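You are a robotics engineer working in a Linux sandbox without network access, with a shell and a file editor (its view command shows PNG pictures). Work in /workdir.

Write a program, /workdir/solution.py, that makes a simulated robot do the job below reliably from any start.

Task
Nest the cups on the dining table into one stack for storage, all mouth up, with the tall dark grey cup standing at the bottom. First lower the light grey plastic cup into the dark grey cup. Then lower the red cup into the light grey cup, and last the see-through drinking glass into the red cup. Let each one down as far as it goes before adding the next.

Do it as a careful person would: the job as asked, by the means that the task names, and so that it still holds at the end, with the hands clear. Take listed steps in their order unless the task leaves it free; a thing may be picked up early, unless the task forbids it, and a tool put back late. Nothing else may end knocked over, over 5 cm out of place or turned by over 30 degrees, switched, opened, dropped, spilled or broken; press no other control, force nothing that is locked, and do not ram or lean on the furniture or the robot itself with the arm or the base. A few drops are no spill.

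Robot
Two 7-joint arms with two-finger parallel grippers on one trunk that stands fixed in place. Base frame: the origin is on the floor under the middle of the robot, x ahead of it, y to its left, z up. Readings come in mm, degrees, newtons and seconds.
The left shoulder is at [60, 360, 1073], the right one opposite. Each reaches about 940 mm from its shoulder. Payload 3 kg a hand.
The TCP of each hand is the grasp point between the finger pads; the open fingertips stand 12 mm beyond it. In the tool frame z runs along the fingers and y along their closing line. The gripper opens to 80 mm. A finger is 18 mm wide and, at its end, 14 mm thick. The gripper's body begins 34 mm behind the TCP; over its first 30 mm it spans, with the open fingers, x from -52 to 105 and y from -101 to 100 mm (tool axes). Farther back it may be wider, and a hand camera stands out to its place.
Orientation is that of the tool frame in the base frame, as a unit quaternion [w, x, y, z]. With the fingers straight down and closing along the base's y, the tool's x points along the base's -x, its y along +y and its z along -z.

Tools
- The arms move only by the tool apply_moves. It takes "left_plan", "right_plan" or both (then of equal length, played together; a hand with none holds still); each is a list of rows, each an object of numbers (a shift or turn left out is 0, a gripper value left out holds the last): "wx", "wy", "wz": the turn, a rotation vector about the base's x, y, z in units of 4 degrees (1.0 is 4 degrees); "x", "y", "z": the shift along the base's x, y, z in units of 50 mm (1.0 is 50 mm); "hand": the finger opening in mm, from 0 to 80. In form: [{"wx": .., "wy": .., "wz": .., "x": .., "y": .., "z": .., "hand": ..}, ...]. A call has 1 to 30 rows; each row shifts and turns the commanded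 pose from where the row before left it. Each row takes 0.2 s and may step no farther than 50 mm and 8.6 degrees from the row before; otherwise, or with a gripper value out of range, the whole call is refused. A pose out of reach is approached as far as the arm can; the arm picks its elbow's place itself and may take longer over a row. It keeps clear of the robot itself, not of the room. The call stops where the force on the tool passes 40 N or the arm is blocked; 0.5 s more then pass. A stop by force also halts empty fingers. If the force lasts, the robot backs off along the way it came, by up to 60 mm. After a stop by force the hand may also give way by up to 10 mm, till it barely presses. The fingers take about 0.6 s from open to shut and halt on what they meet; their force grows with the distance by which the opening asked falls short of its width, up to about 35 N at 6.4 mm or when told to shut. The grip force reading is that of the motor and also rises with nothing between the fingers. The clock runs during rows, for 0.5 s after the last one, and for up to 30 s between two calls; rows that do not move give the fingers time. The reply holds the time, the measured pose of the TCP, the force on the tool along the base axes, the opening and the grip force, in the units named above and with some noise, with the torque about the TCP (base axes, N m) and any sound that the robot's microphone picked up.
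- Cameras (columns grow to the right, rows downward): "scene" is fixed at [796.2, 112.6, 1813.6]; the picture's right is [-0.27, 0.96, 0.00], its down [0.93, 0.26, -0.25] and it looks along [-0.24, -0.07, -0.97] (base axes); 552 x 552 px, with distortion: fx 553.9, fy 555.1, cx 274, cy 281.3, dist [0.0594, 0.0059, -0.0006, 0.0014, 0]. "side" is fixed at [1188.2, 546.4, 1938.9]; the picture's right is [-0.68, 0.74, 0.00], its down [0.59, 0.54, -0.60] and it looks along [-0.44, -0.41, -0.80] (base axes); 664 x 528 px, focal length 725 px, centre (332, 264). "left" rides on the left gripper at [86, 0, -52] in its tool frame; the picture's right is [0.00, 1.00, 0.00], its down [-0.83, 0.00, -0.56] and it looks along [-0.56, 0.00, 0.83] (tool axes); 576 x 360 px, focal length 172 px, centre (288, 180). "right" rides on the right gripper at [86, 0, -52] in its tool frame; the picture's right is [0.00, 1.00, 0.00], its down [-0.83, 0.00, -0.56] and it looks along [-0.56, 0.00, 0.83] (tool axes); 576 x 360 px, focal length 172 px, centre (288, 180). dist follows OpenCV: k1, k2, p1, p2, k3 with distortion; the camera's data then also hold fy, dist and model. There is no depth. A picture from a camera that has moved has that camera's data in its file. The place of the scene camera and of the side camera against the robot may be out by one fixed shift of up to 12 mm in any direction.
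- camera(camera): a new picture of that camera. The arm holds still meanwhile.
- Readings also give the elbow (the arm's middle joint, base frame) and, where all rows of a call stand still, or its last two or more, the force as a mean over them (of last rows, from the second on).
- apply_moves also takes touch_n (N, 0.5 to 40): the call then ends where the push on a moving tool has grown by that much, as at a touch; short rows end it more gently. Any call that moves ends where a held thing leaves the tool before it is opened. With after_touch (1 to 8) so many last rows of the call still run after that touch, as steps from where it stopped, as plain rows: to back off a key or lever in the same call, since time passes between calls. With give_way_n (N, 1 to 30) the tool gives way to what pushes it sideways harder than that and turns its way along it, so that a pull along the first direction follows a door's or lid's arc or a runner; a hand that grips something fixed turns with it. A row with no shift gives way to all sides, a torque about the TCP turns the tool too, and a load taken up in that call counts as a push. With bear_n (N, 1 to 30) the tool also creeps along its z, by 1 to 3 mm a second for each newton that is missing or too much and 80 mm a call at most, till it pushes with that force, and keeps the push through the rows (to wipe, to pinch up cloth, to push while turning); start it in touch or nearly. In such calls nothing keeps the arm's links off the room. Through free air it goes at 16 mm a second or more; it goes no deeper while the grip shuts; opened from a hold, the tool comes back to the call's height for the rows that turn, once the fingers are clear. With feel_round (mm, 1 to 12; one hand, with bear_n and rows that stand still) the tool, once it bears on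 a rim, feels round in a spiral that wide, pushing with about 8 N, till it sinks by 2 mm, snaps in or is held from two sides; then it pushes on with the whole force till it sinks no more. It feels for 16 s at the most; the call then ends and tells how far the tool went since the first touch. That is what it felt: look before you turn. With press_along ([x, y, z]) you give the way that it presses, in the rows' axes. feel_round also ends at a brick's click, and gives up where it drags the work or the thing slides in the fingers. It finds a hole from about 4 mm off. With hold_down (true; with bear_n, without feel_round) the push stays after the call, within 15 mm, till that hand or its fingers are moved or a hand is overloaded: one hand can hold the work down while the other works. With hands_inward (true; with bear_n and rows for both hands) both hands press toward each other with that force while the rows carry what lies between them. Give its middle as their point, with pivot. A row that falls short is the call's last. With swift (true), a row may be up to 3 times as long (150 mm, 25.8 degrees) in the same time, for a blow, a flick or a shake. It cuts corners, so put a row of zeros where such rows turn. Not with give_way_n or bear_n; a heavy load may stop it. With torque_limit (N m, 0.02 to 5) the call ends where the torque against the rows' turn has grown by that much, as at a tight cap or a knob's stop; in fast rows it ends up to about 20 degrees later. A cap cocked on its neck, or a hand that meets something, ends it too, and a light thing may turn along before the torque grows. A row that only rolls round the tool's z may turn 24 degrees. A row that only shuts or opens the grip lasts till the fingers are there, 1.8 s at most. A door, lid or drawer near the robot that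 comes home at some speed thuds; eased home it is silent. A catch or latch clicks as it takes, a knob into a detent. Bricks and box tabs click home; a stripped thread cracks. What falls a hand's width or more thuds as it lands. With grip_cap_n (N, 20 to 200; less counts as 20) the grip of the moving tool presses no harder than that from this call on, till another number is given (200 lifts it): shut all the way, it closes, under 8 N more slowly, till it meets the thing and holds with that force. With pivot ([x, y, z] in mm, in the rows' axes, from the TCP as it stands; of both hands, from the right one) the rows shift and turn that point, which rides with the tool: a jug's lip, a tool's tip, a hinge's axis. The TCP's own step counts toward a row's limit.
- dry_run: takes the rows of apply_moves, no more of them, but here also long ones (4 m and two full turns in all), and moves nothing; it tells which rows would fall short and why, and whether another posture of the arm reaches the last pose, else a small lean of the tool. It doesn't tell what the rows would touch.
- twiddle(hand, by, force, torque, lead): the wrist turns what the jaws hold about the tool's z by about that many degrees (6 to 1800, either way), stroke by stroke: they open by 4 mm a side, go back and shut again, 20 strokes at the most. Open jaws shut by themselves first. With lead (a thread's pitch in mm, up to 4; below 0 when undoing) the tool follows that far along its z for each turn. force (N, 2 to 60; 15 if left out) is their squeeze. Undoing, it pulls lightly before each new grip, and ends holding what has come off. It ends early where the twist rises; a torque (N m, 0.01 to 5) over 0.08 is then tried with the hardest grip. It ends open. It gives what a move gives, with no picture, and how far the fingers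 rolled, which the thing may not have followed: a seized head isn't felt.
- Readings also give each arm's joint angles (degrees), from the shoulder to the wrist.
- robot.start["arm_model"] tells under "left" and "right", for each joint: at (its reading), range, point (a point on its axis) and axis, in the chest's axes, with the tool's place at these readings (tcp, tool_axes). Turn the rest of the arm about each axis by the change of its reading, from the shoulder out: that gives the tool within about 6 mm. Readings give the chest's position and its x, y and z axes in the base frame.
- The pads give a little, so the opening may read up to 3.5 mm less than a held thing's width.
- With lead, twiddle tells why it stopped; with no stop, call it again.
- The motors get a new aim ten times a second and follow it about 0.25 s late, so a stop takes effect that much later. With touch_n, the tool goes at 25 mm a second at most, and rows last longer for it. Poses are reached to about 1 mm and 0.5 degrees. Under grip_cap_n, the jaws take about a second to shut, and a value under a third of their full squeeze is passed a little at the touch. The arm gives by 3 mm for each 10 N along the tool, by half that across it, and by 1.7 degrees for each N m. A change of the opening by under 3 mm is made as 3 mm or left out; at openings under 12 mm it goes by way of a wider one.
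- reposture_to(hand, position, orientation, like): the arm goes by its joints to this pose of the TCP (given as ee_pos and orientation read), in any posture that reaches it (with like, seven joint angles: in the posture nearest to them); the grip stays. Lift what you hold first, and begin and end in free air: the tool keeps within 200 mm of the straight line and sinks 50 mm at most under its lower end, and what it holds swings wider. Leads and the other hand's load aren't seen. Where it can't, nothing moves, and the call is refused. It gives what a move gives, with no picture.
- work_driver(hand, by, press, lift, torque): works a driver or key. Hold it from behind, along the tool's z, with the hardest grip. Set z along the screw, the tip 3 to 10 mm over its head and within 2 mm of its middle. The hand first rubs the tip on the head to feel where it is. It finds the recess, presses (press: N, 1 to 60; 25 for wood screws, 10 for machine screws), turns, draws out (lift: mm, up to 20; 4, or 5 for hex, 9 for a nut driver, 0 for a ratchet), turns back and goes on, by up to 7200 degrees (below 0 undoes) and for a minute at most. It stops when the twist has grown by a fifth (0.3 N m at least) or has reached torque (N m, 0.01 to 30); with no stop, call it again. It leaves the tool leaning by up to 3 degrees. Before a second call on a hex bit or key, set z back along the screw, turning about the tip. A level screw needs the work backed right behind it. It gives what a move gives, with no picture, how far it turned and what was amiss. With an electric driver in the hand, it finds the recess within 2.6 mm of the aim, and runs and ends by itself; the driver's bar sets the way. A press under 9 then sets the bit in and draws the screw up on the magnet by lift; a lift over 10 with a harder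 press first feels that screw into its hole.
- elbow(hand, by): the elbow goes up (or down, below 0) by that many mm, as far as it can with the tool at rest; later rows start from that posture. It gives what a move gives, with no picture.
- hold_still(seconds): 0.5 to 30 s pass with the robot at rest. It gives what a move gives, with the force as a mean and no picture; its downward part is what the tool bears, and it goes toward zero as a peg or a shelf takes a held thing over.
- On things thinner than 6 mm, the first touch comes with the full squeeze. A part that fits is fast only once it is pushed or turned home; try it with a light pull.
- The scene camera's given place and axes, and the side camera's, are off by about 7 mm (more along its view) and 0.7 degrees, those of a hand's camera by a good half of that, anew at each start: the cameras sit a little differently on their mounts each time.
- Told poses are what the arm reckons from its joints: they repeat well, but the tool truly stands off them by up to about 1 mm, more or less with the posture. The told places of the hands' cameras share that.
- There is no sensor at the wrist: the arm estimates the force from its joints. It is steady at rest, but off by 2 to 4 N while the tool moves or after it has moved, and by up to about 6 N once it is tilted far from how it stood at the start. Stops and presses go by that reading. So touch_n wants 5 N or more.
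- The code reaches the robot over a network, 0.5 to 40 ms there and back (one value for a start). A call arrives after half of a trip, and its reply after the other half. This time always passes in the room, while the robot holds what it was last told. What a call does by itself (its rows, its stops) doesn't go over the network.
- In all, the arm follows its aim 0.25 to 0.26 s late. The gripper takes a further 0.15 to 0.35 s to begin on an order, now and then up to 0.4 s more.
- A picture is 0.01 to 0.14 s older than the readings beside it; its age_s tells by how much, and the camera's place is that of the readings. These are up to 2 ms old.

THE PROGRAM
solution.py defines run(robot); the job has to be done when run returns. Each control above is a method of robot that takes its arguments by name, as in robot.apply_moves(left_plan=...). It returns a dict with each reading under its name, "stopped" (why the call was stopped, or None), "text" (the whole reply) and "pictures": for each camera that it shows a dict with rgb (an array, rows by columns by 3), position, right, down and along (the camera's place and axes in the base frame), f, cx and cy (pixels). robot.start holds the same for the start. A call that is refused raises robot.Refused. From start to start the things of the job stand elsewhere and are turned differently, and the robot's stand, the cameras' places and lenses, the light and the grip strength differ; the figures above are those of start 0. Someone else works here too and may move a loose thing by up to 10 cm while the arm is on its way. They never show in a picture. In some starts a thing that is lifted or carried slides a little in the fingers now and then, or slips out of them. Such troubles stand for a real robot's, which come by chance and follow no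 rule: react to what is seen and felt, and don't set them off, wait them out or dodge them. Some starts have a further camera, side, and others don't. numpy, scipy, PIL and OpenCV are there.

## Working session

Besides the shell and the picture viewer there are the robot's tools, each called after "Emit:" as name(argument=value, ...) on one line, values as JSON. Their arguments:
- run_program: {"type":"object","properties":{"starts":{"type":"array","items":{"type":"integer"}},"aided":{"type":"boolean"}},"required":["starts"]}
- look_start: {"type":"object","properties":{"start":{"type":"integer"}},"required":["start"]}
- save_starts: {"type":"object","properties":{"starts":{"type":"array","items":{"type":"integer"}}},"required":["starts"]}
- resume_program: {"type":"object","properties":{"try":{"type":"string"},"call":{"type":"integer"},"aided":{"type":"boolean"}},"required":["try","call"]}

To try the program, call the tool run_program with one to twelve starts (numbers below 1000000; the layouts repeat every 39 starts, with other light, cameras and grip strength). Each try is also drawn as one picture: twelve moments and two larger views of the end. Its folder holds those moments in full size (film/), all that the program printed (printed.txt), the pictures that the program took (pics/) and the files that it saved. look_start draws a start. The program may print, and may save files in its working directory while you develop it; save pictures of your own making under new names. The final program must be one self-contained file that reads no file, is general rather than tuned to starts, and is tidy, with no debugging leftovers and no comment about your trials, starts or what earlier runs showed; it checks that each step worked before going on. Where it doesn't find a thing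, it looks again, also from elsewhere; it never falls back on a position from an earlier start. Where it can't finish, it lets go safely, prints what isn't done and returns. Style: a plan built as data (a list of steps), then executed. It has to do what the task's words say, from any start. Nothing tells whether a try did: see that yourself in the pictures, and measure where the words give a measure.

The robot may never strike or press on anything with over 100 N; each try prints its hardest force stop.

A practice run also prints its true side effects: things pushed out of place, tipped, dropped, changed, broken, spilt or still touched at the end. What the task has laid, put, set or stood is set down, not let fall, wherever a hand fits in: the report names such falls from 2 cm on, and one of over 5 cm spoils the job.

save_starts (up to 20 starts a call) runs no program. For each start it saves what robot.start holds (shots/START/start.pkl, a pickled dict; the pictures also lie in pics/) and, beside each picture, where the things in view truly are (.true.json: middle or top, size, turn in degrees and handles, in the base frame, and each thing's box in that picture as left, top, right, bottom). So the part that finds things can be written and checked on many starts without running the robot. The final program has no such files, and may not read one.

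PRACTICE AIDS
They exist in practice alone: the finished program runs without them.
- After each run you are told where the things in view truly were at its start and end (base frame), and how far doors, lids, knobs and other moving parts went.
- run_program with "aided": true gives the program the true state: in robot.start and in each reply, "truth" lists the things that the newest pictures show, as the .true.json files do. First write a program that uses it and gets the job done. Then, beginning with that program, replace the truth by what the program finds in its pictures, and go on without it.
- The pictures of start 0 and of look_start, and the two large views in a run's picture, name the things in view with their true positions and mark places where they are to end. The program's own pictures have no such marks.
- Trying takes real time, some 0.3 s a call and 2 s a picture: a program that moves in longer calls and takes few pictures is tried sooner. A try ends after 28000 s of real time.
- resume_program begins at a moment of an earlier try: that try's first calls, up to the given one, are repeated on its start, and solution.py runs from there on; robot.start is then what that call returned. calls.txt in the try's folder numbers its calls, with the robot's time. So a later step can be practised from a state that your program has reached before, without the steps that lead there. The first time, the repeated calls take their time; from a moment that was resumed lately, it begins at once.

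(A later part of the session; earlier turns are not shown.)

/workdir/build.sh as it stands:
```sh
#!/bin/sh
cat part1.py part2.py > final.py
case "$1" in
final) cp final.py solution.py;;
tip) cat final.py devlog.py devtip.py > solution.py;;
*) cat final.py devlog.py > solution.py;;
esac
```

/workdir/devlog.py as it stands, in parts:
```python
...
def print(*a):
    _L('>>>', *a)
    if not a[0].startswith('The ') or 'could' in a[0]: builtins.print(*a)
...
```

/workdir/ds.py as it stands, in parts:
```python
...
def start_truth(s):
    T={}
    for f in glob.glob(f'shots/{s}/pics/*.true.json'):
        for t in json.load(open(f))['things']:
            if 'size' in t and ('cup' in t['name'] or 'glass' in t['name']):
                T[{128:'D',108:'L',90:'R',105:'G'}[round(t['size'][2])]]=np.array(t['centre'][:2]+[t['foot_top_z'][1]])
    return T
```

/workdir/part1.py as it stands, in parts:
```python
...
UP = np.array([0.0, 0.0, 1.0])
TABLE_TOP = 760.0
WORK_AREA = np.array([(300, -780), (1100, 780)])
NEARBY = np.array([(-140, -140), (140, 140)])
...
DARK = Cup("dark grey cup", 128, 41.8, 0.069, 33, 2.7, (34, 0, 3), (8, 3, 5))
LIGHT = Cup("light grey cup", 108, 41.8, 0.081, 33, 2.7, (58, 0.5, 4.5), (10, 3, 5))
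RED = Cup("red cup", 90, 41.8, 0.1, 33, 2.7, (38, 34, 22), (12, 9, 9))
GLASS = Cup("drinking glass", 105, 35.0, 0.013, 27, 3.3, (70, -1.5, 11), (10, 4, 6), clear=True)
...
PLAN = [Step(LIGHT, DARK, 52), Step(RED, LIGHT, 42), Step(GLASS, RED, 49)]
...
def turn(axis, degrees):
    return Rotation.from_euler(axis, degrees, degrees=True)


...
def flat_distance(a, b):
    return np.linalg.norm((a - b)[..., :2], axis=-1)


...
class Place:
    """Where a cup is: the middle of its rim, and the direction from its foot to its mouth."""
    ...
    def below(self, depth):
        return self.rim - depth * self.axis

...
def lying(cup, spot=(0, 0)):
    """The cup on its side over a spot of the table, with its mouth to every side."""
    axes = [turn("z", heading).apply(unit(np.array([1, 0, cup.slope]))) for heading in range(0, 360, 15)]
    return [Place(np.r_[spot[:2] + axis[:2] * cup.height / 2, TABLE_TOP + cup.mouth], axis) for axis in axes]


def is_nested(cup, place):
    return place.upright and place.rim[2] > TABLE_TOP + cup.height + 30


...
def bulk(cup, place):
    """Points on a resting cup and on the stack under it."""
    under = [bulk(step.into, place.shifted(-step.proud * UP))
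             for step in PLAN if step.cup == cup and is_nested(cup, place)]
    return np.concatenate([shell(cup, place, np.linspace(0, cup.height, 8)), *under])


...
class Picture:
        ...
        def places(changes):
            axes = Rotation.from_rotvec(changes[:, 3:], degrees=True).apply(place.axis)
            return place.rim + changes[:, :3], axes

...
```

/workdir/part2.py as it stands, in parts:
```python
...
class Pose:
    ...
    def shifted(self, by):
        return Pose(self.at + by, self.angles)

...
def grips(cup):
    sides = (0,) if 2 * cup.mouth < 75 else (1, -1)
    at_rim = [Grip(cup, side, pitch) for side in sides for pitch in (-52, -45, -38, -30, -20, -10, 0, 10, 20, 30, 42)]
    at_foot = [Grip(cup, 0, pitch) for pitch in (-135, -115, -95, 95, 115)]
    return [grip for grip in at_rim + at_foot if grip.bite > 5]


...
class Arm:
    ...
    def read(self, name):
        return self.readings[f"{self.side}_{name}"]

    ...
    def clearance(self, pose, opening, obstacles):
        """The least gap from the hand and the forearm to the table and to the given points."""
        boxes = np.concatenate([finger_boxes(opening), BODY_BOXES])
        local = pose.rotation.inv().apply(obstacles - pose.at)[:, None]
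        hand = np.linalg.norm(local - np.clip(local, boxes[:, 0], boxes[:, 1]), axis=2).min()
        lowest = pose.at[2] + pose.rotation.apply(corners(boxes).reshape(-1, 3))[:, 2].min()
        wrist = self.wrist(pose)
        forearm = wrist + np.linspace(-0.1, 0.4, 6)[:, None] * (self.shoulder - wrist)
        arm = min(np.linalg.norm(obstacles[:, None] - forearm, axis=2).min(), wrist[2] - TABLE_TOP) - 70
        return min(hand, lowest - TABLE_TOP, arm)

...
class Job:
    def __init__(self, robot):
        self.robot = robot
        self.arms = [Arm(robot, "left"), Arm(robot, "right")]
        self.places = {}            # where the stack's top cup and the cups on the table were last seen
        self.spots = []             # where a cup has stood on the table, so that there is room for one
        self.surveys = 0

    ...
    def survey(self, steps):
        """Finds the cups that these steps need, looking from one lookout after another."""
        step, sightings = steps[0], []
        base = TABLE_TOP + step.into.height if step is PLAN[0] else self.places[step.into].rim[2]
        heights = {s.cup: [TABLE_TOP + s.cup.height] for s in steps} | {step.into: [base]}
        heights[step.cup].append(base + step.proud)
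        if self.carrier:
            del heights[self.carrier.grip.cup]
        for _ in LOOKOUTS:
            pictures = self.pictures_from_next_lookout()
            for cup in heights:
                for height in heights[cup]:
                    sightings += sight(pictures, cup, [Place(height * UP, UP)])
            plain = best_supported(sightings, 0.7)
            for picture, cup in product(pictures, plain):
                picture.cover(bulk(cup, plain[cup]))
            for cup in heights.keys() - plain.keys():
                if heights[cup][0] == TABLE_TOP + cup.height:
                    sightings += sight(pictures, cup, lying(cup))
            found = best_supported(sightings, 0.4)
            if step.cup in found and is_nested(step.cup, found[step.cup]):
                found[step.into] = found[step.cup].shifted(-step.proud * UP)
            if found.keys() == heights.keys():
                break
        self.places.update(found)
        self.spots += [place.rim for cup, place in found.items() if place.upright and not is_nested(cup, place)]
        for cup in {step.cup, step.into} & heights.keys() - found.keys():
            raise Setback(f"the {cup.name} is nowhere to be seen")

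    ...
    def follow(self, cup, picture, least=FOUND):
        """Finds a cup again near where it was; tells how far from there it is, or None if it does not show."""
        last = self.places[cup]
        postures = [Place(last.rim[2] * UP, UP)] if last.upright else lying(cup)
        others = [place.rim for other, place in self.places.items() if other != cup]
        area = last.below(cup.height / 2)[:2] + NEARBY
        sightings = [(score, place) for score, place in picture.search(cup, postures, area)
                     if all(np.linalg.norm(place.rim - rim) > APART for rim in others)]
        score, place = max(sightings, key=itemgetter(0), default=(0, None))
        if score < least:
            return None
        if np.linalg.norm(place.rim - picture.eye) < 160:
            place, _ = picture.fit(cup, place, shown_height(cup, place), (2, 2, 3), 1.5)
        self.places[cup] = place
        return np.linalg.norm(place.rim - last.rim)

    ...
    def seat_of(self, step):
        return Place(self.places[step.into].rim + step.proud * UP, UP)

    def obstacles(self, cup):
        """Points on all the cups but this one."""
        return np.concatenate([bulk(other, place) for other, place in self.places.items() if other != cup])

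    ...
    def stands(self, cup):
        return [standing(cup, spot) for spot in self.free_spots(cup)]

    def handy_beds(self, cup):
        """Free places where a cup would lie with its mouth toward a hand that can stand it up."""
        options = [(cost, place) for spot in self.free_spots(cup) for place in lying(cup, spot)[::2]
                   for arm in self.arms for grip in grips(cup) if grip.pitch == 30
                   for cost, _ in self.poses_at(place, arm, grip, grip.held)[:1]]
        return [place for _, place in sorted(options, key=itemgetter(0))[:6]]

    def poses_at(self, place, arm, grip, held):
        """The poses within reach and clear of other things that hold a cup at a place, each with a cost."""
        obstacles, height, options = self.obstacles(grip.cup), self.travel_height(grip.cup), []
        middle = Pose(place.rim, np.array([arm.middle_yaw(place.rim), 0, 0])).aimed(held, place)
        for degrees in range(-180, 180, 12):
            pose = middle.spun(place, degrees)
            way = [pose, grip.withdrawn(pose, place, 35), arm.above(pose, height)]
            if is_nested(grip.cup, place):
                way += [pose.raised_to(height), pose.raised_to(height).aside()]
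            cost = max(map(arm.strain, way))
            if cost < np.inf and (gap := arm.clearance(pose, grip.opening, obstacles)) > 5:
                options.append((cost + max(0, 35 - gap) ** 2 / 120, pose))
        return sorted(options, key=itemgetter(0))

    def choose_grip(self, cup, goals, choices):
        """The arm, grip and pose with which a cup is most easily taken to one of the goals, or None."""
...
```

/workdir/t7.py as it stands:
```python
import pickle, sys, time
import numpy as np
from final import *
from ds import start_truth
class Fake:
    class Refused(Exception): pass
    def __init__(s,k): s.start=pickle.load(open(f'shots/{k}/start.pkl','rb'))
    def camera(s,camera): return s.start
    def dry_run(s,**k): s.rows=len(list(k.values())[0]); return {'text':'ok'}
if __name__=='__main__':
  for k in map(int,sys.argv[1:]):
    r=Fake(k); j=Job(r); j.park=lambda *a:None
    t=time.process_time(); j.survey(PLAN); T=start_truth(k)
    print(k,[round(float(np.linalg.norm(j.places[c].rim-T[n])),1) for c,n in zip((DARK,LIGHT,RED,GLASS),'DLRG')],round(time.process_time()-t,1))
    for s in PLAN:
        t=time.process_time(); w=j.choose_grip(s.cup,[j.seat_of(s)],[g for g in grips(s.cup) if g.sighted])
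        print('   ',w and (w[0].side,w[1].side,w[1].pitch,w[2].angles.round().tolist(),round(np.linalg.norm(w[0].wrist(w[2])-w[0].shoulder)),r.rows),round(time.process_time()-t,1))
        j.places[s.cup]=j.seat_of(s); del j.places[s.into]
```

Emit:
run_program(starts=[3,24,101,102,103,104,105,106,107,108], aided=true)

```text
start 3: the program ran to its end; ended at 138 s after 105 calls; force stops 0; side effects: none; picture: runs/008_start3/film.png
truly, at the start (base frame, mm): plastic cup middle [654.0, 67.0, 814.0], turned 120.0 degrees; tall plastic cup middle [515.0, 132.0, 824.0], turned -46.0 degrees; plastic cup middle [711.0, 221.0, 805.0], turned -65.0 degrees; drinking glass middle [778.0, -31.0, 813.0], turned -117.0 degrees; bottle cap middle [415.0, 183.0, 767.0], turned 135.0 degrees; lid middle [699.0, 405.0, 816.0], turned 135.0 degrees; door key middle [816.0, 91.0, 762.0], turned 145.0 degrees; screwdriver middle [848.0, 123.0, 771.0], turned -97.0 degrees; modelling clay tub middle [699.0, 405.0, 789.0], turned 135.0 degrees
truly, at the end (base frame, mm): plastic cup middle [515.0, 135.0, 886.0], turned 136.0 degrees; tall plastic cup middle [515.0, 135.0, 824.0], turned -13.0 degrees; plastic cup middle [515.0, 135.0, 937.0], turned -76.0 degrees; drinking glass middle [515.0, 135.0, 979.0], turned -143.0 degrees
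truly, parts that move: keyboard delete key slides from 0 (shut) to 2 (open) mm: -0 at the start, -0 to -0 on the way, -0 at the end; keyboard zero key slides from 0 (shut) to 2 (open) mm: -0 at the start, -0 to -0 on the way, -0 at the end; keyboard nine key slides from 0 (shut) to 2 (open) mm: -0 at the start, -0 to -0 on the way, -0 at the end; keyboard p key slides from 0 (shut) to 2 (open) mm: -0 at the start, -0 to -0 on the way, -0 at the end; keyboard enter key slides from 0 (shut) to 2 (open) mm: -0 at the start, -0 to -0 on the way, -0 at the end; keyboard eight key slides from 0 (shut) to 2 (open) mm: -0 at the start, -0 to -0 on the way, -0 at the end; keyboard shift key slides from 0 (shut) to 2 (open) mm: -0 at the start, -0 to -0 on the way, -0 at the end; keyboard seven key slides from 0 (shut) to 2 (open) mm: -0 at the start, -0 to -0 on the way, -0 at the end

start 24: the program ran to its end; ended at 242 s after 151 calls; force stops 0; side effects: none; picture: runs/008_start24/film.png
truly, at the start (base frame, mm): plastic cup middle [649.0, 123.0, 814.0], turned 57.0 degrees; tall plastic cup middle [486.0, 161.0, 824.0], turned 135.0 degrees; plastic cup middle [697.0, 330.0, 805.0], turned 17.0 degrees; drinking glass middle [919.0, -175.0, 813.0], turned 55.0 degrees; bottle cap middle [379.0, 219.0, 767.0], turned 135.0 degrees; lid middle [664.0, 440.0, 816.0], turned 135.0 degrees; door key middle [781.0, 127.0, 762.0], turned 145.0 degrees; screwdriver middle [813.0, 158.0, 771.0], turned -97.0 degrees
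truly, at the end (base frame, mm): plastic cup middle [487.0, 163.0, 885.0], turned 28.0 degrees; tall plastic cup middle [486.0, 163.0, 824.0], turned 138.0 degrees; plastic cup middle [487.0, 163.0, 936.0], turned -4.0 degrees; drinking glass middle [487.0, 163.0, 978.0], turned 14.0 degrees; lid middle [664.0, 440.0, 816.0], turned 135.0 degrees
truly, parts that move: keyboard delete key slides from 0 (shut) to 2 (open) mm: -0 at the start, -0 to -0 on the way, -0 at the end; keyboard zero key slides from 0 (shut) to 2 (open) mm: -0 at the start, -0 to -0 on the way, -0 at the end; keyboard nine key slides from 0 (shut) to 2 (open) mm: -0 at the start, -0 to -0 on the way, -0 at the end; keyboard enter key slides from 0 (shut) to 2 (open) mm: -0 at the start, -0 to -0 on the way, -0 at the end; keyboard p key slides from 0 (shut) to 2 (open) mm: -0 at the start, -0 to -0 on the way, -0 at the end; keyboard eight key slides from 0 (shut) to 2 (open) mm: -0 at the start, -0 to -0 on the way, -0 at the end; keyboard o key slides from 0 (shut) to 2 (open) mm: -0 at the start, -0 to -0 on the way, -0 at the end; keyboard seven key slides from 0 (shut) to 2 (open) mm: -0 at the start, -0 to -0 on the way, -0 at the end
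Setback: the light grey cup is no longer between the fingers.

start 101: the program ran to its end; ended at 127 s after 93 calls; force stops 0; side effects: none; picture: runs/008_start101/film.png
truly, at the start (base frame, mm): plastic cup middle [596.0, 103.0, 814.0], turned -147.0 degrees; tall plastic cup middle [486.0, 161.0, 824.0], turned 135.0 degrees; plastic cup middle [689.0, 252.0, 805.0], turned -87.0 degrees; drinking glass middle [741.0, 21.0, 813.0], turned -163.0 degrees; lid middle [664.0, 440.0, 816.0], turned 135.0 degrees; bottle cap middle [379.0, 219.0, 767.0], turned 135.0 degrees; modelling clay tub middle [664.0, 440.0, 789.0], turned 135.0 degrees
truly, at the end (base frame, mm): plastic cup middle [488.0, 161.0, 884.0], turned -147.0 degrees; tall plastic cup middle [488.0, 161.0, 824.0], turned 136.0 degrees; plastic cup middle [488.0, 161.0, 935.0], turned -106.0 degrees; drinking glass middle [488.0, 161.0, 977.0], turned -166.0 degrees; lid middle [664.0, 440.0, 816.0], turned 135.0 degrees
truly, parts that move: keyboard delete key slides from 0 (shut) to 2 (open) mm: -0 at the start, -0 to -0 on the way, -0 at the end; keyboard zero key slides from 0 (shut) to 2 (open) mm: -0 at the start, -0 to -0 on the way, -0 at the end; keyboard nine key slides from 0 (shut) to 2 (open) mm: -0 at the start, -0 to -0 on the way, -0 at the end; keyboard p key slides from 0 (shut) to 2 (open) mm: -0 at the start, -0 to -0 on the way, -0 at the end; keyboard enter key slides from 0 (shut) to 2 (open) mm: -0 at the start, -0 to -0 on the way, -0 at the end; keyboard shift key slides from 0 (shut) to 2 (open) mm: -0 at the start, -0 to -0 on the way, -0 at the end; keyboard right key slides from 0 (shut) to 2 (open) mm: -0 at the start, -0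 to -0 on the way, -0 at the end; keyboard colon key slides from 0 (shut) to 2 (open) mm: -0 at the start, -0 to -0 on the way, -0 at the end

start 102: the program ran to its end; ended at 138 s after 100 calls; force stops 0; side effects: none; picture: runs/008_start102/film.png
truly, at the start (base frame, mm): plastic cup middle [649.0, 123.0, 814.0], turned 57.0 degrees; tall plastic cup middle [486.0, 161.0, 824.0], turned 135.0 degrees; plastic cup middle [697.0, 330.0, 805.0], turned 17.0 degrees; drinking glass middle [919.0, -175.0, 813.0], turned 55.0 degrees; bottle cap middle [379.0, 219.0, 767.0], turned 135.0 degrees; lid middle [664.0, 440.0, 816.0], turned 135.0 degrees; modelling clay tub middle [664.0, 440.0, 789.0], turned 135.0 degrees
truly, at the end (base frame, mm): plastic cup middle [487.0, 162.0, 885.0], turned 54.0 degrees; tall plastic cup middle [487.0, 162.0, 824.0], turned 130.0 degrees; plastic cup middle [487.0, 162.0, 935.0], turned 20.0 degrees; drinking glass middle [486.0, 161.0, 977.0], turned 11.0 degrees; lid middle [664.0, 440.0, 816.0], turned 135.0 degrees
truly, parts that move: keyboard delete key slides from 0 (shut) to 2 (open) mm: -0 at the start, -0 to -0 on the way, -0 at the end; keyboard zero key slides from 0 (shut) to 2 (open) mm: -0 at the start, -0 to -0 on the way, -0 at the end; keyboard nine key slides from 0 (shut) to 2 (open) mm: -0 at the start, -0 to -0 on the way, -0 at the end; keyboard enter key slides from 0 (shut) to 2 (open) mm: -0 at the start, -0 to -0 on the way, -0 at the end; keyboard p key slides from 0 (shut) to 2 (open) mm: -0 at the start, -0 to -0 on the way, -0 at the end; keyboard eight key slides from 0 (shut) to 2 (open) mm: -0 at the start, -0 to -0 on the way, -0 at the end; keyboard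 three key slides from 0 (shut) to 2 (open) mm: -0 at the start, -0 to -0 on the way, -0 at the end; keyboard two key slides from 0 (shut) to 2 (open) mm: -0 at the start, -0 to -0 on the way, -0 at the end

start 103: the program ran to its end; ended at 144 s after 106 calls; force stops 0; side effects: none; picture: runs/008_start103/film.png
truly, at the start (base frame, mm): plastic cup middle [626.0, 65.0, 814.0], turned 58.0 degrees; tall plastic cup middle [521.0, 126.0, 824.0], turned 135.0 degrees; plastic cup middle [699.0, 228.0, 805.0], turned -41.0 degrees; drinking glass middle [813.0, -137.0, 813.0], turned 127.0 degrees; bottle cap middle [415.0, 183.0, 767.0], turned 135.0 degrees; lid middle [699.0, 405.0, 816.0], turned 135.0 degrees; modelling clay tub middle [699.0, 405.0, 789.0], turned 135.0 degrees; charging cable middle [614.0, 434.0, 740.0]
truly, at the end (base frame, mm): plastic cup middle [523.0, 128.0, 884.0], turned 28.0 degrees; tall plastic cup middle [523.0, 128.0, 824.0], turned 132.0 degrees; plastic cup middle [523.0, 128.0, 935.0], turned -40.0 degrees; drinking glass middle [522.0, 128.0, 978.0], turned 109.0 degrees
truly, parts that move: keyboard delete key slides from 0 (shut) to 2 (open) mm: -0 at the start, -0 to -0 on the way, -0 at the end; keyboard zero key slides from 0 (shut) to 2 (open) mm: -0 at the start, -0 to -0 on the way, -0 at the end; keyboard nine key slides from 0 (shut) to 2 (open) mm: -0 at the start, -0 to -0 on the way, -0 at the end; keyboard p key slides from 0 (shut) to 2 (open) mm: -0 at the start, -0 to -0 on the way, -0 at the end; keyboard enter key slides from 0 (shut) to 2 (open) mm: -0 at the start, -0 to -0 on the way, -0 at the end; keyboard eight key slides from 0 (shut) to 2 (open) mm: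 -0 at the start, -0 to -0 on the way, -0 at the end; keyboard shift key slides from 0 (shut) to 2 (open) mm: -0 at the start, -0 to -0 on the way, -0 at the end; keyboard seven key slides from 0 (shut) to 2 (open) mm: -0 at the start, -0 to -0 on the way, -0 at the end

start 104: the program ran to its end; ended at 259 s after 178 calls; force stops 0; side effects: none; picture: runs/008_start104/film.png
truly, at the start (base frame, mm): plastic cup middle [447.0, -351.0, 814.0], turned -89.0 degrees; tall plastic cup middle [408.0, -229.0, 824.0], turned 90.0 degrees; plastic cup middle [657.0, -295.0, 805.0], turned 45.0 degrees; drinking glass middle [480.0, -574.0, 813.0], turned -70.0 degrees; bottle cap middle [373.0, -114.0, 767.0], turned 90.0 degrees; door key middle [592.0, -462.0, 762.0], turned 100.0 degrees; screwdriver middle [637.0, -463.0, 771.0], turned -142.0 degrees; lid middle [731.0, -158.0, 816.0], turned 90.0 degrees
truly, at the end (base frame, mm): plastic cup middle [410.0, -231.0, 885.0], turned -92.0 degrees; tall plastic cup middle [410.0, -231.0, 824.0], turned 92.0 degrees; plastic cup middle [410.0, -231.0, 936.0], turned 47.0 degrees; drinking glass middle [410.0, -231.0, 978.0], turned 81.0 degrees
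truly, parts that move: keyboard delete key slides from 0 (shut) to 2 (open) mm: -0 at the start, -0 to -0 on the way, -0 at the end; keyboard zero key slides from 0 (shut) to 2 (open) mm: -0 at the start, -0 to -0 on the way, -0 at the end; keyboard nine key slides from 0 (shut) to 2 (open) mm: -0 at the start, -0 to -0 on the way, -0 at the end; keyboard p key slides from 0 (shut) to 2 (open) mm: -0 at the start, -0 to -0 on the way, -0 at the end; keyboard enter key slides from 0 (shut) to 2 (open) mm: -0 at the start, -0 to -0 on the way, -0 at the end; keyboard eight key slides from 0 (shut) to 2 (open) mm: -0 at the start, -0 to -0 on the way, -0 at the end; keyboard shift key slides from 0 (shut) to 2 (open) mm: -0 at the start, -0 to -0 on the way, -0 at the end; keyboard right key slides from 0 (shut) to 2 (open) mm: -0 at the start, -0 to -0 on the way, -0 at the end
Setback: the drinking glass is no longer between the fingers.
Setback: the drinking glass does not show where it was.

start 105: the program ran to its end; ended at 147 s after 109 calls; force stops 0; side effects: none; picture: runs/008_start105/film.png
truly, at the start (base frame, mm): plastic cup middle [642.0, 65.0, 814.0], turned 46.0 degrees; tall plastic cup middle [515.0, 118.0, 824.0], turned 49.0 degrees; plastic cup middle [759.0, 252.0, 805.0], turned 144.0 degrees; drinking glass middle [808.0, -99.0, 813.0], turned 108.0 degrees; lid middle [699.0, 405.0, 816.0], turned 135.0 degrees; modelling clay tub middle [699.0, 405.0, 789.0], turned 135.0 degrees; charging cable middle [614.0, 434.0, 740.0]
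truly, at the end (base frame, mm): plastic cup middle [518.0, 118.0, 885.0], turned 10.0 degrees; tall plastic cup middle [518.0, 119.0, 824.0], turned 46.0 degrees; plastic cup middle [518.0, 118.0, 935.0], turned 159.0 degrees; drinking glass middle [518.0, 118.0, 978.0], turned 88.0 degrees
truly, parts that move: keyboard delete key slides from 0 (shut) to 2 (open) mm: -0 at the start, -0 to -0 on the way, -0 at the end; keyboard zero key slides from 0 (shut) to 2 (open) mm: -0 at the start, -0 to -0 on the way, -0 at the end; keyboard nine key slides from 0 (shut) to 2 (open) mm: -0 at the start, -0 to -0 on the way, -0 at the end; keyboard p key slides from 0 (shut) to 2 (open) mm: -0 at the start, -0 to -0 on the way, -0 at the end; keyboard enter key slides from 0 (shut) to 2 (open) mm: -0 at the start, -0 to -0 on the way, -0 at the end; keyboard eight key slides from 0 (shut) to 2 (open) mm: -0 at the start, -0 to -0 on the way, -0 at the end; keyboard shift key slides from 0 (shut) to 2 (open) mm: -0 at the start, -0 to -0 on the way, -0 at the end; keyboard seven key slides from 0 (shut) to 2 (open) mm: -0 at the start, -0 to -0 on the way, -0 at the end

start 106: the program ran to its end; ended at 141 s after 98 calls; force stops 0; side effects: none; picture: runs/008_start106/film.png
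truly, at the start (base frame, mm): plastic cup middle [693.0, -85.0, 814.0], turned -58.0 degrees; tall plastic cup middle [581.0, -19.0, 824.0], turned 121.0 degrees; plastic cup middle [785.0, 129.0, 805.0], turned 105.0 degrees; drinking glass middle [803.0, -189.0, 813.0], turned -93.0 degrees; lid middle [770.0, 264.0, 816.0], turned 135.0 degrees; modelling clay tub middle [770.0, 264.0, 789.0], turned 135.0 degrees; charging cable middle [685.0, 293.0, 740.0]
truly, at the end (base frame, mm): plastic cup middle [581.0, -18.0, 885.0], turned -132.0 degrees; tall plastic cup middle [581.0, -18.0, 824.0], turned 124.0 degrees; plastic cup middle [581.0, -18.0, 935.0], turned 89.0 degrees; drinking glass middle [581.0, -18.0, 977.0], turned -49.0 degrees
truly, parts that move: keyboard delete key slides from 0 (shut) to 2 (open) mm: -0 at the start, -0 to -0 on the way, -0 at the end; keyboard zero key slides from 0 (shut) to 2 (open) mm: -0 at the start, -0 to -0 on the way, -0 at the end; keyboard nine key slides from 0 (shut) to 2 (open) mm: -0 at the start, -0 to -0 on the way, -0 at the end; keyboard eight key slides from 0 (shut) to 2 (open) mm: -0 at the start, -0 to -0 on the way, -0 at the end; keyboard seven key slides from 0 (shut) to 2 (open) mm: -0 at the start, -0 to -0 on the way, -0 at the end; keyboard p key slides from 0 (shut) to 2 (open) mm: -0 at the start, -0 to -0 on the way, -0 at the end; keyboard six key slides from 0 (shut) to 2 (open) mm: -0 at the start, -0 to -0 on the way, -0 at the end; keyboard o key slides from 0 (shut) to 2 (open) mm: -0 at the start, -0 to -0 on the way, -0 at the end

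start 107: the program ran to its end; ended at 176 s after 120 calls; force stops 0; side effects: none; picture: runs/008_start107/film.png
truly, at the start (base frame, mm): plastic cup middle [701.0, 130.0, 814.0], turned -140.0 degrees; tall plastic cup middle [521.0, 197.0, 824.0], turned 135.0 degrees; plastic cup middle [689.0, 329.0, 805.0], turned -39.0 degrees; drinking glass middle [824.0, -39.0, 813.0], turned -16.0 degrees; lid middle [699.0, 476.0, 816.0], turned 135.0 degrees; bottle cap middle [415.0, 254.0, 767.0], turned 135.0 degrees; modelling clay tub middle [699.0, 476.0, 789.0], turned 135.0 degrees; charging cable middle [614.0, 505.0, 740.0]
truly, at the end (base frame, mm): plastic cup middle [522.0, 198.0, 885.0], turned -120.0 degrees; tall plastic cup middle [522.0, 197.0, 824.0], turned 133.0 degrees; plastic cup middle [523.0, 198.0, 936.0], turned -52.0 degrees; drinking glass middle [522.0, 198.0, 978.0], turned -25.0 degrees
truly, parts that move: keyboard delete key slides from 0 (shut) to 2 (open) mm: -0 at the start, -0 to -0 on the way, -0 at the end; keyboard zero key slides from 0 (shut) to 2 (open) mm: -0 at the start, -0 to -0 on the way, -0 at the end; keyboard nine key slides from 0 (shut) to 2 (open) mm: -0 at the start, -0 to -0 on the way, -0 at the end; keyboard enter key slides from 0 (shut) to 2 (open) mm: -0 at the start, -0 to -0 on the way, -0 at the end; keyboard eight key slides from 0 (shut) to 2 (open) mm: -0 at the start, -0 to -0 on the way, -0 at the end; keyboard o key slides from 0 (shut) to 2 (open) mm: -0 at the start, -0 to -0 on the way, -0 at the end; keyboard shift key slides from 0 (shut) to 2 (open) mm: -0 at the start, -0 to -0 on the way, -0 at the end; keyboard p key slides from 0 (shut) to 2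 (open) mm: -0 at the start, -0 to -0 on the way, -0 at the end
Setback: the light grey cup is no longer between the fingers.

start 108: the program ran to its end; ended at 136 s after 107 calls; force stops 0; side effects: none; picture: runs/008_start108/film.png
truly, at the start (base frame, mm): plastic cup middle [651.0, 49.0, 814.0], turned 134.0 degrees; tall plastic cup middle [520.0, 153.0, 824.0], turned -57.0 degrees; plastic cup middle [674.0, 243.0, 805.0], turned -124.0 degrees; drinking glass middle [728.0, -103.0, 813.0], turned 143.0 degrees; lid middle [629.0, 405.0, 816.0], turned 135.0 degrees; modelling clay tub middle [629.0, 405.0, 789.0], turned 135.0 degrees; charging cable middle [543.0, 434.0, 740.0]; screwdriver middle [777.0, 123.0, 771.0], turned -97.0 degrees
truly, at the end (base frame, mm): plastic cup middle [522.0, 153.0, 885.0], turned 116.0 degrees; tall plastic cup middle [522.0, 153.0, 824.0], turned -59.0 degrees; plastic cup middle [522.0, 153.0, 935.0], turned -140.0 degrees; drinking glass middle [522.0, 152.0, 977.0], turned -154.0 degrees; lid middle [629.0, 405.0, 816.0], turned 135.0 degrees
truly, parts that move: keyboard delete key slides from 0 (shut) to 2 (open) mm: -0 at the start, -0 to -0 on the way, -0 at the end; keyboard zero key slides from 0 (shut) to 2 (open) mm: -0 at the start, -0 to -0 on the way, -0 at the end; keyboard enter key slides from 0 (shut) to 2 (open) mm: -0 at the start, -0 to -0 on the way, -0 at the end; keyboard shift key slides from 0 (shut) to 2 (open) mm: -0 at the start, -0 to -0 on the way, -0 at the end; keyboard nine key slides from 0 (shut) to 2 (open) mm: -0 at the start, -0 to -0 on the way, -0 at the end; keyboard p key slides from 0 (shut) to 2 (open) mm: -0 at the start,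 -0 to -0 on the way, -0 at the end; keyboard eight key slides from 0 (shut) to 2 (open) mm: -0 at the start, -0 to -0 on the way, -0 at the end; keyboard o key slides from 0 (shut) to 2 (open) mm: -0 at the start, -0 to -0 on the way, -0 at the end
```

```bash
cd /workdir && cat > lg.sh <<'EOF'
#!/bin/sh
# lg.sh run pattern lines : condensed log from the first match on
grep -v -e ' sc \[' -e 'dry .*every row' -e 'park/travel' -e 'pictures_from' -e 'sight .*\[\]' runs/$1/log.txt | sed -n "/$2/,\$p" | sed -e 's/; the commanded.*//' -e 's/take\/approach\/travel/tat/' -e 's/ [LDRG]\[[^]]*\]t0//g' | head -${3:-60} | cut -c1-200
EOF
chmod +x lg.sh; ./lg.sh 008_start24 "left the tool" 62
```

```text
 16   30.2 l rise/move [685.3, 139.0, 1015.6] [0.8, -1.5, -0.1] 0.0 stopped in row 7 (left hand): the held thing left the tool
>>> Setback: the light grey cup is no longer between the fingers.
 20    look#8 left  Lmid[751.0, 46.0, 797.0]t86
 21    look#9 right  Lmid[751.0, 46.0, 797.0]t86
 22    look#10 scene  Lmid[751.0, 46.0, 797.0]t86
 23    look#11 side  Lmid[751.0, 46.0, 797.0]t86
           sight light grey cup 1 [(0.15, 'P[874.9, 599.5, 940.0]t0.0')]
           sight red cup 1 [(1.41, 'P[699.5, 331.7, 850.0]t0.0')]
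           sight drinking glass 1 [(1.17, 'P[926.1, -179.9, 865.0]t0.0')]
           sight dark grey cup 1 [(1.22, 'P[487.9, 161.6, 888.0]t0.0')]
           sight light grey cup 24 [(1.32, 'P[794.0, 9.2, 801.8]t85.4h-41'), (0.37, 'P[1033.4, -8.1, 801.8]t85.4h-79')]
         survey {'red ': 'P[699.5, 331.7, 850.0]t0.0', 'ligh': 'P[794.0, 9.2, 801.8]t85.4h-41', 'dark': 'P[487.9, 161.6, 888.0]t0.0', 'drin': 'P[926.1, -179.9, 865.0]t0.0'} 17.5s
         choose None 0.1s
         choose None 0.3s
         choose right side0 pitch-95 @[738.0, 57.0, 803.0][140.0, -12.0, 10.0] stretch 665 0.5s
 26   67.6 r tat/move [715.6, 52.3, 966.2] [-0.4, 0.0, 0.1] 80.0  
 27    look#12 right  Lmid[751.0, 46.0, 797.0]t86
         follow light grey cup 3.1 P[790.9, 9.4, 801.8]t85.4h-42
         follow drinking glass None P[926.1, -179.9, 865.0]t0.0
         follow red cup None P[699.5, 331.7, 850.0]t0.0
         follow dark grey cup None P[487.9, 161.6, 888.0]t0.0
 28   70.2 r take/approach/move [712.8, 53.7, 884.0] [-1.3, 0.3, 1.7] 80.0  
 29    look#13 right  Lmid[751.0, 46.0, 797.0]t86
         follow light grey cup 0.7 P[791.5, 9.1, 801.9]t85.4h-42
 30   71.7 r take/approach/move [721.3, 54.1, 853.9] [-0.4, 0.0, 3.1] 80.0  
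 31    look#14 right  Lmid[751.0, 46.0, 797.0]t86
         follow light grey cup 1.3 P[791.6, 9.0, 800.6]t86.4h-42
 32   74.8 r take/feel [735.3, 57.2, 803.5] [0.2, 1.4, 1.6] 80.0  
 33   76.2 r take/set_fingers [735.3, 57.3, 803.7] [0.2, 1.4, 1.4] 70.7  
 34   78.5 r rise/move [735.7, 56.9, 1015.2] [-0.8, 0.1, 0.7] 70.7  
 35    look#15 right  Lmid[751.0, 46.0, 1008.0]t87
         held P[791.9, 9.6, 1011.8]t86.1h-42 bite 72.8
         put None 0.0s
         put @[640.0, 140.0, 804.0][120.0, -0.0, 10.0] P[676.8, 76.5, 801.8]t85.4h-60 0.0s
 37   82.7 r set_down/travel/move [640.6, 140.8, 844.8] [-0.1, 1.2, 0.2] 70.7  
 38    look#16 right  Lmid[650.0, 124.0, 838.0]t86
         held P[676.9, 77.5, 841.9]t85.9h-60 bite 72.3
 39   84.2 r set_down/move [639.8, 139.6, 822.7] [-0.4, 0.5, 1.0] 70.7  
 40   87.2 r set_down/let_down/feel [640.3, 139.6, 804.6] [-0.5, 1.7, 0.6] 70.7 TOUCH 
 41    look#17 right  Lmid[650.0, 123.0, 798.0]t86
         held P[677.6, 75.6, 801.7]t86.1h-60 bite 73.4
         excess -0.1
 42   88.6 r set_down/let_go/set_fingers [639.9, 139.2, 804.5] [-0.7, 1.9, 0.2] 80.0  
 43   90.3 r set_down/let_go/move [631.5, 151.6, 885.6] [0.5, 0.2, 0.9] 80.0  
 44    look#18 right  Lmid[643.0, 118.0, 797.0]t86
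         follow light grey cup 9.1 P[670.0, 70.6, 801.0]t85.6h-61
         choose right side1 pitch30 @[696.0, 100.0, 814.0][-54.0, 18.0, 54.0] stretch 691 0.1s
 46   92.3 r take/approach/set_fingers [631.9, 151.4, 886.0] [0.3, 0.0, 1.1] 32.5  
 47   98.9 r tat/move [570.7, -10.5, 968.3] [-2.4, 1.7, 1.2] 32.5  
 48  101.8 r tat/move [716.1, 52.4, 967.2] [-2.4, -1.1, 2.5] 32.5  
 49    look#19 right  Lmid[643.0, 118.0, 797.0]t86
         follow light grey cup 1.4 P[670.3, 69.5, 801.8]t85.4h-61
         follow drinking glass None P[926.1, -179.9, 865.0]t0.0
         follow red cup 3.1 P[697.4, 329.5, 850.0]t0.0
         follow dark grey cup 0.8 P[487.2, 161.2, 888.0]t0.0
 50  104.4 r take/approach/move [716.7, 51.6, 850.9] [-1.4, -1.0, 4.6] 32.5  
 51    look#20 right  Lmid[643.0, 118.0, 797.0]t86
         follow light grey cup 1.9 P[669.9, 70.4, 800.2]t85.9h-61
 52  105.8 r take/approach/move [707.3, 73.1, 830.9] [-0.8, -0.1, 4.3] 32.5  
 53    look#21 right  Lmid[643.0, 118.0, 797.0]t86
         follow light grey cup 0.9 P[670.4, 70.2, 801.0]t85.6h-61
 54  108.2 r take/feel [695.9, 99.9, 814.1] [-1.1, -0.2, 3.5] 32.5  
```

```bash
cd /workdir && ./lg.sh 008_start104 "left the tool" 95; echo; ./lg.sh 008_start107 "left the tool" 16
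```

```text
 89  109.3 r rise/move [516.5, -613.0, 977.9] [-0.3, 0.2, 0.2] 19.5 stopped in row 6 (right hand): the held thing left the tool
>>> Setback: the drinking glass is no longer between the fingers.
 93    look#29 left  Gmid[557.0, -714.0, 794.0]t89
 94    look#30 right  Gmid[557.0, -714.0, 794.0]t89
 95    look#31 scene  Gmid[557.0, -714.0, 794.0]t89
 96    look#32 side  Gmid[557.0, -714.0, 794.0]t89
           sight red cup 1 [(0.51, 'P[420.4, -232.1, 982.4]t0.0')]
           sight drinking glass 24 [(0.51, 'P[575.6, -760.5, 795.0]t89.3h-67'), (0.25, 'P[1027.1, -126.8, 795.0]t89.3h73')]
         survey {'red ': 'P[420.4, -232.1, 982.4]t0.0', 'drin': 'P[575.6, -760.5, 795.0]t89.3h-67'} 11.6s
         choose None 0.1s
         choose None 0.4s
         choose right side0 pitch-95 @[547.0, -696.0, 801.0][113.0, -6.0, 6.0] stretch 483 0.4s
 99  134.4 r take/approach/set_fingers [599.7, -231.2, 1150.2] [-1.5, -0.1, -0.4] 80.0  
100  138.9 r tat/move [537.4, -690.8, 1062.6] [0.1, -1.5, 0.8] 80.0  
101    look#33 right  Gmid[557.0, -714.0, 794.0]t89
         follow drinking glass 5.0 P[576.7, -765.4, 795.0]t89.3h-68
         follow red cup None P[420.4, -232.1, 982.4]t0.0
102  141.7 r take/approach/move [540.0, -694.7, 883.3] [-0.9, -0.2, 1.6] 80.0  
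103    look#34 right  Gmid[557.0, -714.0, 794.0]t89
         follow drinking glass 2.1 P[577.5, -764.5, 793.4]t92.1h-68
104  143.1 r take/approach/move [543.9, -699.3, 855.7] [-0.9, 0.8, 0.6] 80.0  
105    look#35 right  Gmid[557.0, -714.0, 794.0]t89
         follow drinking glass 2.5 P[577.0, -763.6, 795.7]t88.4h-68
106  146.4 r take/feel [550.5, -697.6, 801.4] [-1.1, -0.7, 0.9] 80.0  
107  148.1 r take/set_fingers [550.4, -697.6, 801.3] [-0.9, -0.5, 0.5] 66.7  
108  151.2 r rise/move [550.0, -697.5, 1106.2] [-2.0, 0.7, -2.8] 66.3  
109    look#36 right  Gmid[558.0, -716.0, 1098.0]t89
         held P[577.6, -764.7, 1100.4]t88.7h-67 bite 72.2
         put None 0.0s
         put @[517.0, -592.0, 802.0][90.0, -3.0, 6.0] P[516.8, -664.9, 795.0]t89.3h-90 0.0s
111  156.4 r set_down/travel/move [517.6, -592.6, 841.8] [-1.1, -0.4, -1.6] 66.3  
112    look#37 right  Gmid[518.0, -617.0, 828.0]t91
         held P[517.3, -669.8, 830.0]t90.2h-90 bite 76.9
113  157.7 r set_down/move [516.9, -587.7, 823.1] [-0.1, -0.5, -1.7] 66.3  
114  160.6 r set_down/let_down/feel [517.3, -587.4, 806.9] [-0.7, -0.3, 0.0] 66.3 TOUCH 
115    look#38 right  Gmid[518.0, -612.0, 794.0]t89
         held P[517.8, -667.9, 794.9]t90.2h-90 bite 80.1
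         excess -0.1
116  162.1 r set_down/let_go/set_fingers [517.5, -587.2, 806.8] [-0.2, 1.1, -1.6] 80.0  
117  163.8 r set_down/let_go/move [511.6, -578.5, 889.1] [-1.2, -0.1, -0.9] 80.0  
118    look#39 right  Gmid[513.0, -612.0, 794.0]t89
         follow drinking glass 5.6 P[512.9, -665.2, 794.6]t89.6h-90
         choose None 0.1s
         choose right side0 pitch30 @[513.0, -652.0, 796.0][-90.0, -1.0, 60.0] stretch 600 0.5s
120  171.5 r tat/move [514.3, -680.9, 1062.6] [0.7, -0.6, 0.1] 80.0  
121  173.6 r tat/move [514.2, -706.9, 1062.1] [-0.5, 0.3, -1.4] 80.0  
122    look#40 right  Gmid[513.0, -612.0, 794.0]t89
         follow drinking glass 2.9 P[514.9, -663.1, 795.0]t89.3h-90
         follow red cup 15.1 P[409.4, -221.7, 982.4]t0.0
123  176.7 r take/approach/move [515.6, -705.3, 829.4] [1.1, -1.0, -1.5] 80.0  
124    look#41 right  Gmid[513.0, -612.0, 794.0]t89
         follow drinking glass 3.0 P[512.4, -664.8, 795.2]t89.4h-91
125  178.0 r take/approach/move [512.4, -705.9, 829.1] [0.5, -0.5, -2.4] 80.0  
126    look#42 right  Gmid[513.0, -612.0, 794.0]t89
         follow drinking glass 0.2 P[512.3, -664.8, 795.0]t89.6h-91
127  179.7 r take/approach/move [512.2, -681.5, 813.8] [-0.9, -2.1, -1.4] 80.0  
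128    look#43 right  Gmid[513.0, -612.0, 794.0]t89
         follow drinking glass 0.5 P[512.3, -664.4, 794.8]t89.4h-91
129  182.2 r take/feel [513.0, -651.8, 796.8] [-1.8, -0.5, -1.6] 80.0  
130  183.8 r take/set_fingers [513.0, -651.5, 796.9] [-1.6, -1.5, -1.4] 69.8  
131  187.0 r rise/move [512.8, -651.1, 1107.4] [-1.3, -1.1, -4.7] 69.8  
132    look#44 right  Gmid[513.0, -612.0, 1104.0]t89
         held P[510.0, -667.1, 1102.7]t85.5h-91 bite 18.4
         put @[510.0, -612.0, 849.0][16.0, -0.0, -26.0] P[516.8, -612.4, 865.0]t0.0 0.0s
134  193.9 r set_down/travel/move [509.8, -622.6, 1107.3] [-0.8, -0.2, -1.7] 69.8  
135  198.6 r set_down/travel/move [509.0, -612.8, 889.8] [-0.7, -0.1, -1.3] 69.8  
136    look#45 right  G[509, -613, 902]t4
         held P[515.5, -613.5, 905.4]t0.4 bite 18.4
137  200.1 r set_down/move [510.2, -611.6, 866.6] [0.2, -0.5, -1.8] 69.8  
138  202.5 r set_down/let_down/feel [511.1, -611.8, 853.7] [-0.1, -0.5, 1.1] 69.8 TOUCH 
139    look#46 right  G[512, -612, 866]t4
         held P[517.5, -612.4, 869.4]t0.0 bite 18.4
         excess 4.4
140  203.8 r set_down/let_go/set_fingers [511.1, -611.8, 853.7] [0.0, -0.2, 1.4] 79.7  
141  205.3 r set_down/let_go/move [510.9, -611.2, 917.7] [-0.5, -2.2, -1.6] 79.7  
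142    look#47 right 
         follow drinking glass None P[517.5, -612.4, 869.4]t0.0
>>> Setback: the drinking glass does not show where it was.
146    look#48 left 
147    look#49 right 
148    look#50 scene 
149    look#51 side 
           sight drinking glass 1 [(0.86, 'P[507.9, -613.2, 865.0]t0.0')]
           sight drinking glass 1 [(0.15, 'P[825.9, -446.5, 1031.4]t0.0')]
           sight red cup 1 [(1.57, 'P[409.5, -231.6, 982.4]t0.0')]
         survey {'red ': 'P[409.5, -231.6, 982.4]t0.0', 'drin': 'P[507.9, -613.2, 865.0]t0.0'} 6.0s
         choose right side0 pitch0 @[508.0, -613.0, 846.0][16.0, 0.0, 0.0] stretch 427 0.2s
152  225.7 r tat/move [508.3, -614.2, 1061.9] [-0.4, -0.6, 0.4] 79.7  
153    look#52 right 
         follow drinking glass 0.8 P[508.6, -613.3, 865.0]t0.0
         follow red cup None P[409.5, -231.6, 982.4]t0.0
154  227.8 r take/approach/move [509.5, -613.1, 915.9] [0.2, 0.2, 0.5] 79.7  
155    look#53 right 
         follow drinking glass 1.2 P[509.4, -613.3, 864.1]t1.0
156  229.1 r take/approach/move [508.9, -613.5, 886.4] [-0.6, -0.3, 0.5] 79.7  

 16   29.5 l rise/move [736.3, 148.6, 934.3] [1.0, 0.0, 0.4] 0.0 stopped in row 4 (left hand): the held thing left the tool
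>>> Setback: the light grey cup is no longer between the fingers.
 20    look#8 left 
 21    look#9 right 
 22    look#10 scene 
 23    look#11 side 
           sight light grey cup 1 [(1.74, 'P[702.6, 128.9, 868.0]t0.0')]
           sight red cup 1 [(1.81, 'P[689.9, 329.4, 850.0]t0.0')]
           sight drinking glass 1 [(1.14, 'P[826.5, -38.9, 865.0]t0.0')]
           sight dark grey cup 1 [(1.67, 'P[521.7, 196.9, 888.0]t0.0'), (0.42, 'P[702.0, 122.0, 888.0]t0.0')]
         survey {'red ': 'P[689.9, 329.4, 850.0]t0.0', 'dark': 'P[521.7, 196.9, 888.0]t0.0', 'ligh': 'P[702.6, 128.9, 868.0]t0.0', 'drin': 'P[826.5, -38.9, 865.0]t0.0'} 12.2s
         choose left side1 pitch0 @[738.0, 145.0, 849.0][-65.0, -5.0, 0.0] stretch 635 0.4s
 26   56.1 l take/approach/set_fingers [600.3, 229.9, 1149.7] [1.6, -0.2, 0.6] 31.9  
 27   59.6 l tat/move [737.3, 146.0, 967.7] [-0.4, 0.4, 0.1] 31.9  
 28    look#12 left 
         follow light grey cup 1.2 P[701.8, 129.7, 868.0]t0.0
```

```bash
cd /workdir && export OMP_NUM_THREADS=1 OPENBLAS_NUM_THREADS=1 && python3 - <<'EOF'
s=open('part1.py').read()
def rep(a,b):
    global s
    assert s.count(a)==1,(s.count(a),a); s=s.replace(a,b)
rep('[(300, -780), (1100, 780)]','[(280, -900), (1080, 900)]')
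open('part1.py','w').write(s)
s=open('part2.py').read()
rep('''        self.spots += [place.rim for cup, place in found.items() if place.upright and not is_nested(cup, place)]
''','''        self.spots += [place.below(cup.height / 2) for cup, place in found.items() if not is_nested(cup, place)]
''')
rep('''        postures = [Place(last.rim[2] * UP, UP)] if last.upright else lying(cup)
''','''        height = last.rim[2] if is_nested(cup, last) else TABLE_TOP + cup.height
        postures = [Place(height * UP, UP)] if last.upright else lying(cup)
''')
rep('range(-180, 180, 12)','range(-180, 180, 12 if place.upright else 6)')
rep('return min(hand, lowest - TABLE_TOP, arm)','return min(hand, lowest - TABLE_TOP + 3, arm)')
rep('# where a cup has stood on the table,','# where a cup has been on the table,')
open('part2.py','w').write(s)
EOF
./build.sh; cat > t12.py <<'EOF'
from t7 import *
import collections
part=int(sys.argv[1]); res=collections.Counter()
for k in range(part,39,2):
  T=start_truth(k); rng=np.random.default_rng(k)
  for i,step in enumerate(PLAN):
    j=Job(Fake(k)); j.park=lambda *a:None
    j.places={c:Place(T[n],UP) for c,n in zip((DARK,LIGHT,RED,GLASS),'DLRG')}; spots=[p.rim for p in j.places.values()]
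    for s in PLAN[:i]: j.places[s.cup]=j.seat_of(s); del j.places[s.into]
    cup=step.cup; home=j.places[cup].rim; n=0
    for _ in range(30):
        h=rng.integers(24); p=lying(cup,home)[h]; p=p.shifted(turn('z',rng.normal()*15).apply(p.axis*(1,1,0))*rng.uniform(70,160)); j.places[cup]=p
        if flat_distance(bulk(cup,p)[:,None],j.obstacles(cup)).min()<3: continue
        j.spots=spots+[p.below(cup.height/2)]
        w=j.choose_grip(cup,[j.seat_of(step)],[g for g in grips(cup) if g.sighted]); tag='N'
        if not w: w=j.choose_grip(cup,j.stands(cup),grips(cup)); tag='S'
        if not w: beds=j.handy_beds(cup); w=j.choose_grip(cup,beds,grips(cup)); tag='L'
        if not w:
            takes=[g.pitch for a in j.arms for g in grips(cup) if j.poses_at(p,a,g,g.held)]
            D=min(flat_distance(p.below(cup.height/2),a.shoulder) for a in j.arms)
            tag='nobed' if takes else 'far' if D>850 else 'crowd'
            print(k,cup.name[:5],tag,h*15,round(D),len(beds),takes,round(flat_distance(bulk(cup,p)[:,None],j.obstacles(cup)).min()))
        res[cup.name[:5],tag]+=1; n+=1
        if n==4: break
print(sorted(res.items()))
EOF
(python3 t12.py 0 > v/a.txt & python3 t12.py 1 > v/b.txt; wait); cat v/a.txt v/b.txt
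```

```text
2 drink nobed 120 846 6 [-95, 95] 191
2 drink far 315 991 5 [] 413
2 drink nobed 330 902 6 [-135, -115, 115] 367
2 drink far 330 973 5 [] 422
4 light nobed 330 748 1 [-115, 115] 5
4 drink crowd 45 803 6 [] 243
6 light nobed 0 747 0 [-95, 95, -115, 115] 80
6 light nobed 60 699 1 [-135, -115, -95, 95, 115, 115] 7
6 light nobed 60 692 1 [-135, -115, -95, 95, 115, 115] 5
6 light nobed 15 743 0 [-95, 95, -115, 115] 79
8 light nobed 330 844 4 [-135, -115, 115] 34
8 drink nobed 15 838 6 [-135, -115, 115] 293
8 drink nobed 15 899 6 [-135, -115, 115] 264
10 drink far 30 925 6 [] 314
12 light crowd 90 554 5 [] 13
16 drink far 330 936 6 [] 465
18 drink far 45 1004 6 [] 426
18 drink far 45 983 6 [] 442
22 light nobed 345 821 6 [-95, 95] 60
22 red c nobed 315 839 6 [115] 172
22 drink nobed 315 869 6 [-135, -115, -95, 95, 115] 344
22 drink nobed 135 809 6 [-95, 95] 187
24 drink far 300 899 6 [] 543
34 drink far 45 986 6 [] 430
34 drink nobed 255 845 6 [-95] 450
34 drink far 60 947 6 [] 403
38 drink nobed 315 844 6 [-135, -115, -95, 95, 115] 273
38 drink far 45 924 6 [] 272
38 drink nobed 120 756 6 [-115, -95, 95, 115] 109
[(('drink', 'L'), 43), (('drink', 'S'), 17), (('drink', 'crowd'), 1), (('drink', 'far'), 10), (('drink', 'nobed'), 9), (('light', 'L'), 20), (('light', 'N'), 31), (('light', 'S'), 21), (('light', 'crowd'), 1), (('light', 'nobed'), 7), (('red c', 'L'), 42), (('red c', 'N'), 23), (('red c', 'S'), 14), (('red c', 'nobed'), 1)]
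1 light crowd 30 803 2 [] 36
1 light crowd 0 846 2 [] 4
1 drink nobed 150 762 4 [-95, 95] 77
3 light nobed 30 717 6 [-115, 115] 33
3 light crowd 0 806 4 [] 8
5 drink far 30 963 6 [] 448
7 drink nobed 120 789 6 [-115, -95, 95, 115] 164
7 drink nobed 345 920 6 [-135] 382
7 drink nobed 315 863 6 [-135, -115, -95, 95, 115] 387
11 drink far 0 950 6 [] 336
11 drink far 30 855 6 [] 219
15 light nobed 45 788 4 [-95, 95] 48
15 drink nobed 300 818 6 [-135, -115, -95, 95, 115] 263
19 drink far 45 956 6 [] 311
21 light crowd 210 374 3 [] 32
21 light crowd 345 571 3 [] 40
29 drink far 330 927 6 [] 424
29 drink far 345 921 6 [] 335
31 light crowd 0 818 3 [] 30
31 drink nobed 315 868 6 [-135, -115, -95, 95, 115] 296
31 drink far 60 904 5 [] 240
31 drink far 345 984 5 [] 314
31 drink nobed 315 887 6 [-115, 115] 277
33 drink nobed 330 907 6 [-135] 360
35 drink far 90 915 6 [] 374
35 drink far 105 890 6 [] 296
37 drink nobed 0 915 6 [-135] 372
[(('drink', 'L'), 41), (('drink', 'S'), 16), (('drink', 'far'), 10), (('drink', 'nobed'), 9), (('light', 'L'), 29), (('light', 'N'), 26), (('light', 'S'), 13), (('light', 'crowd'), 6), (('light', 'nobed'), 2), (('red c', 'L'), 34), (('red c', 'N'), 31), (('red c', 'S'), 11)]
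```

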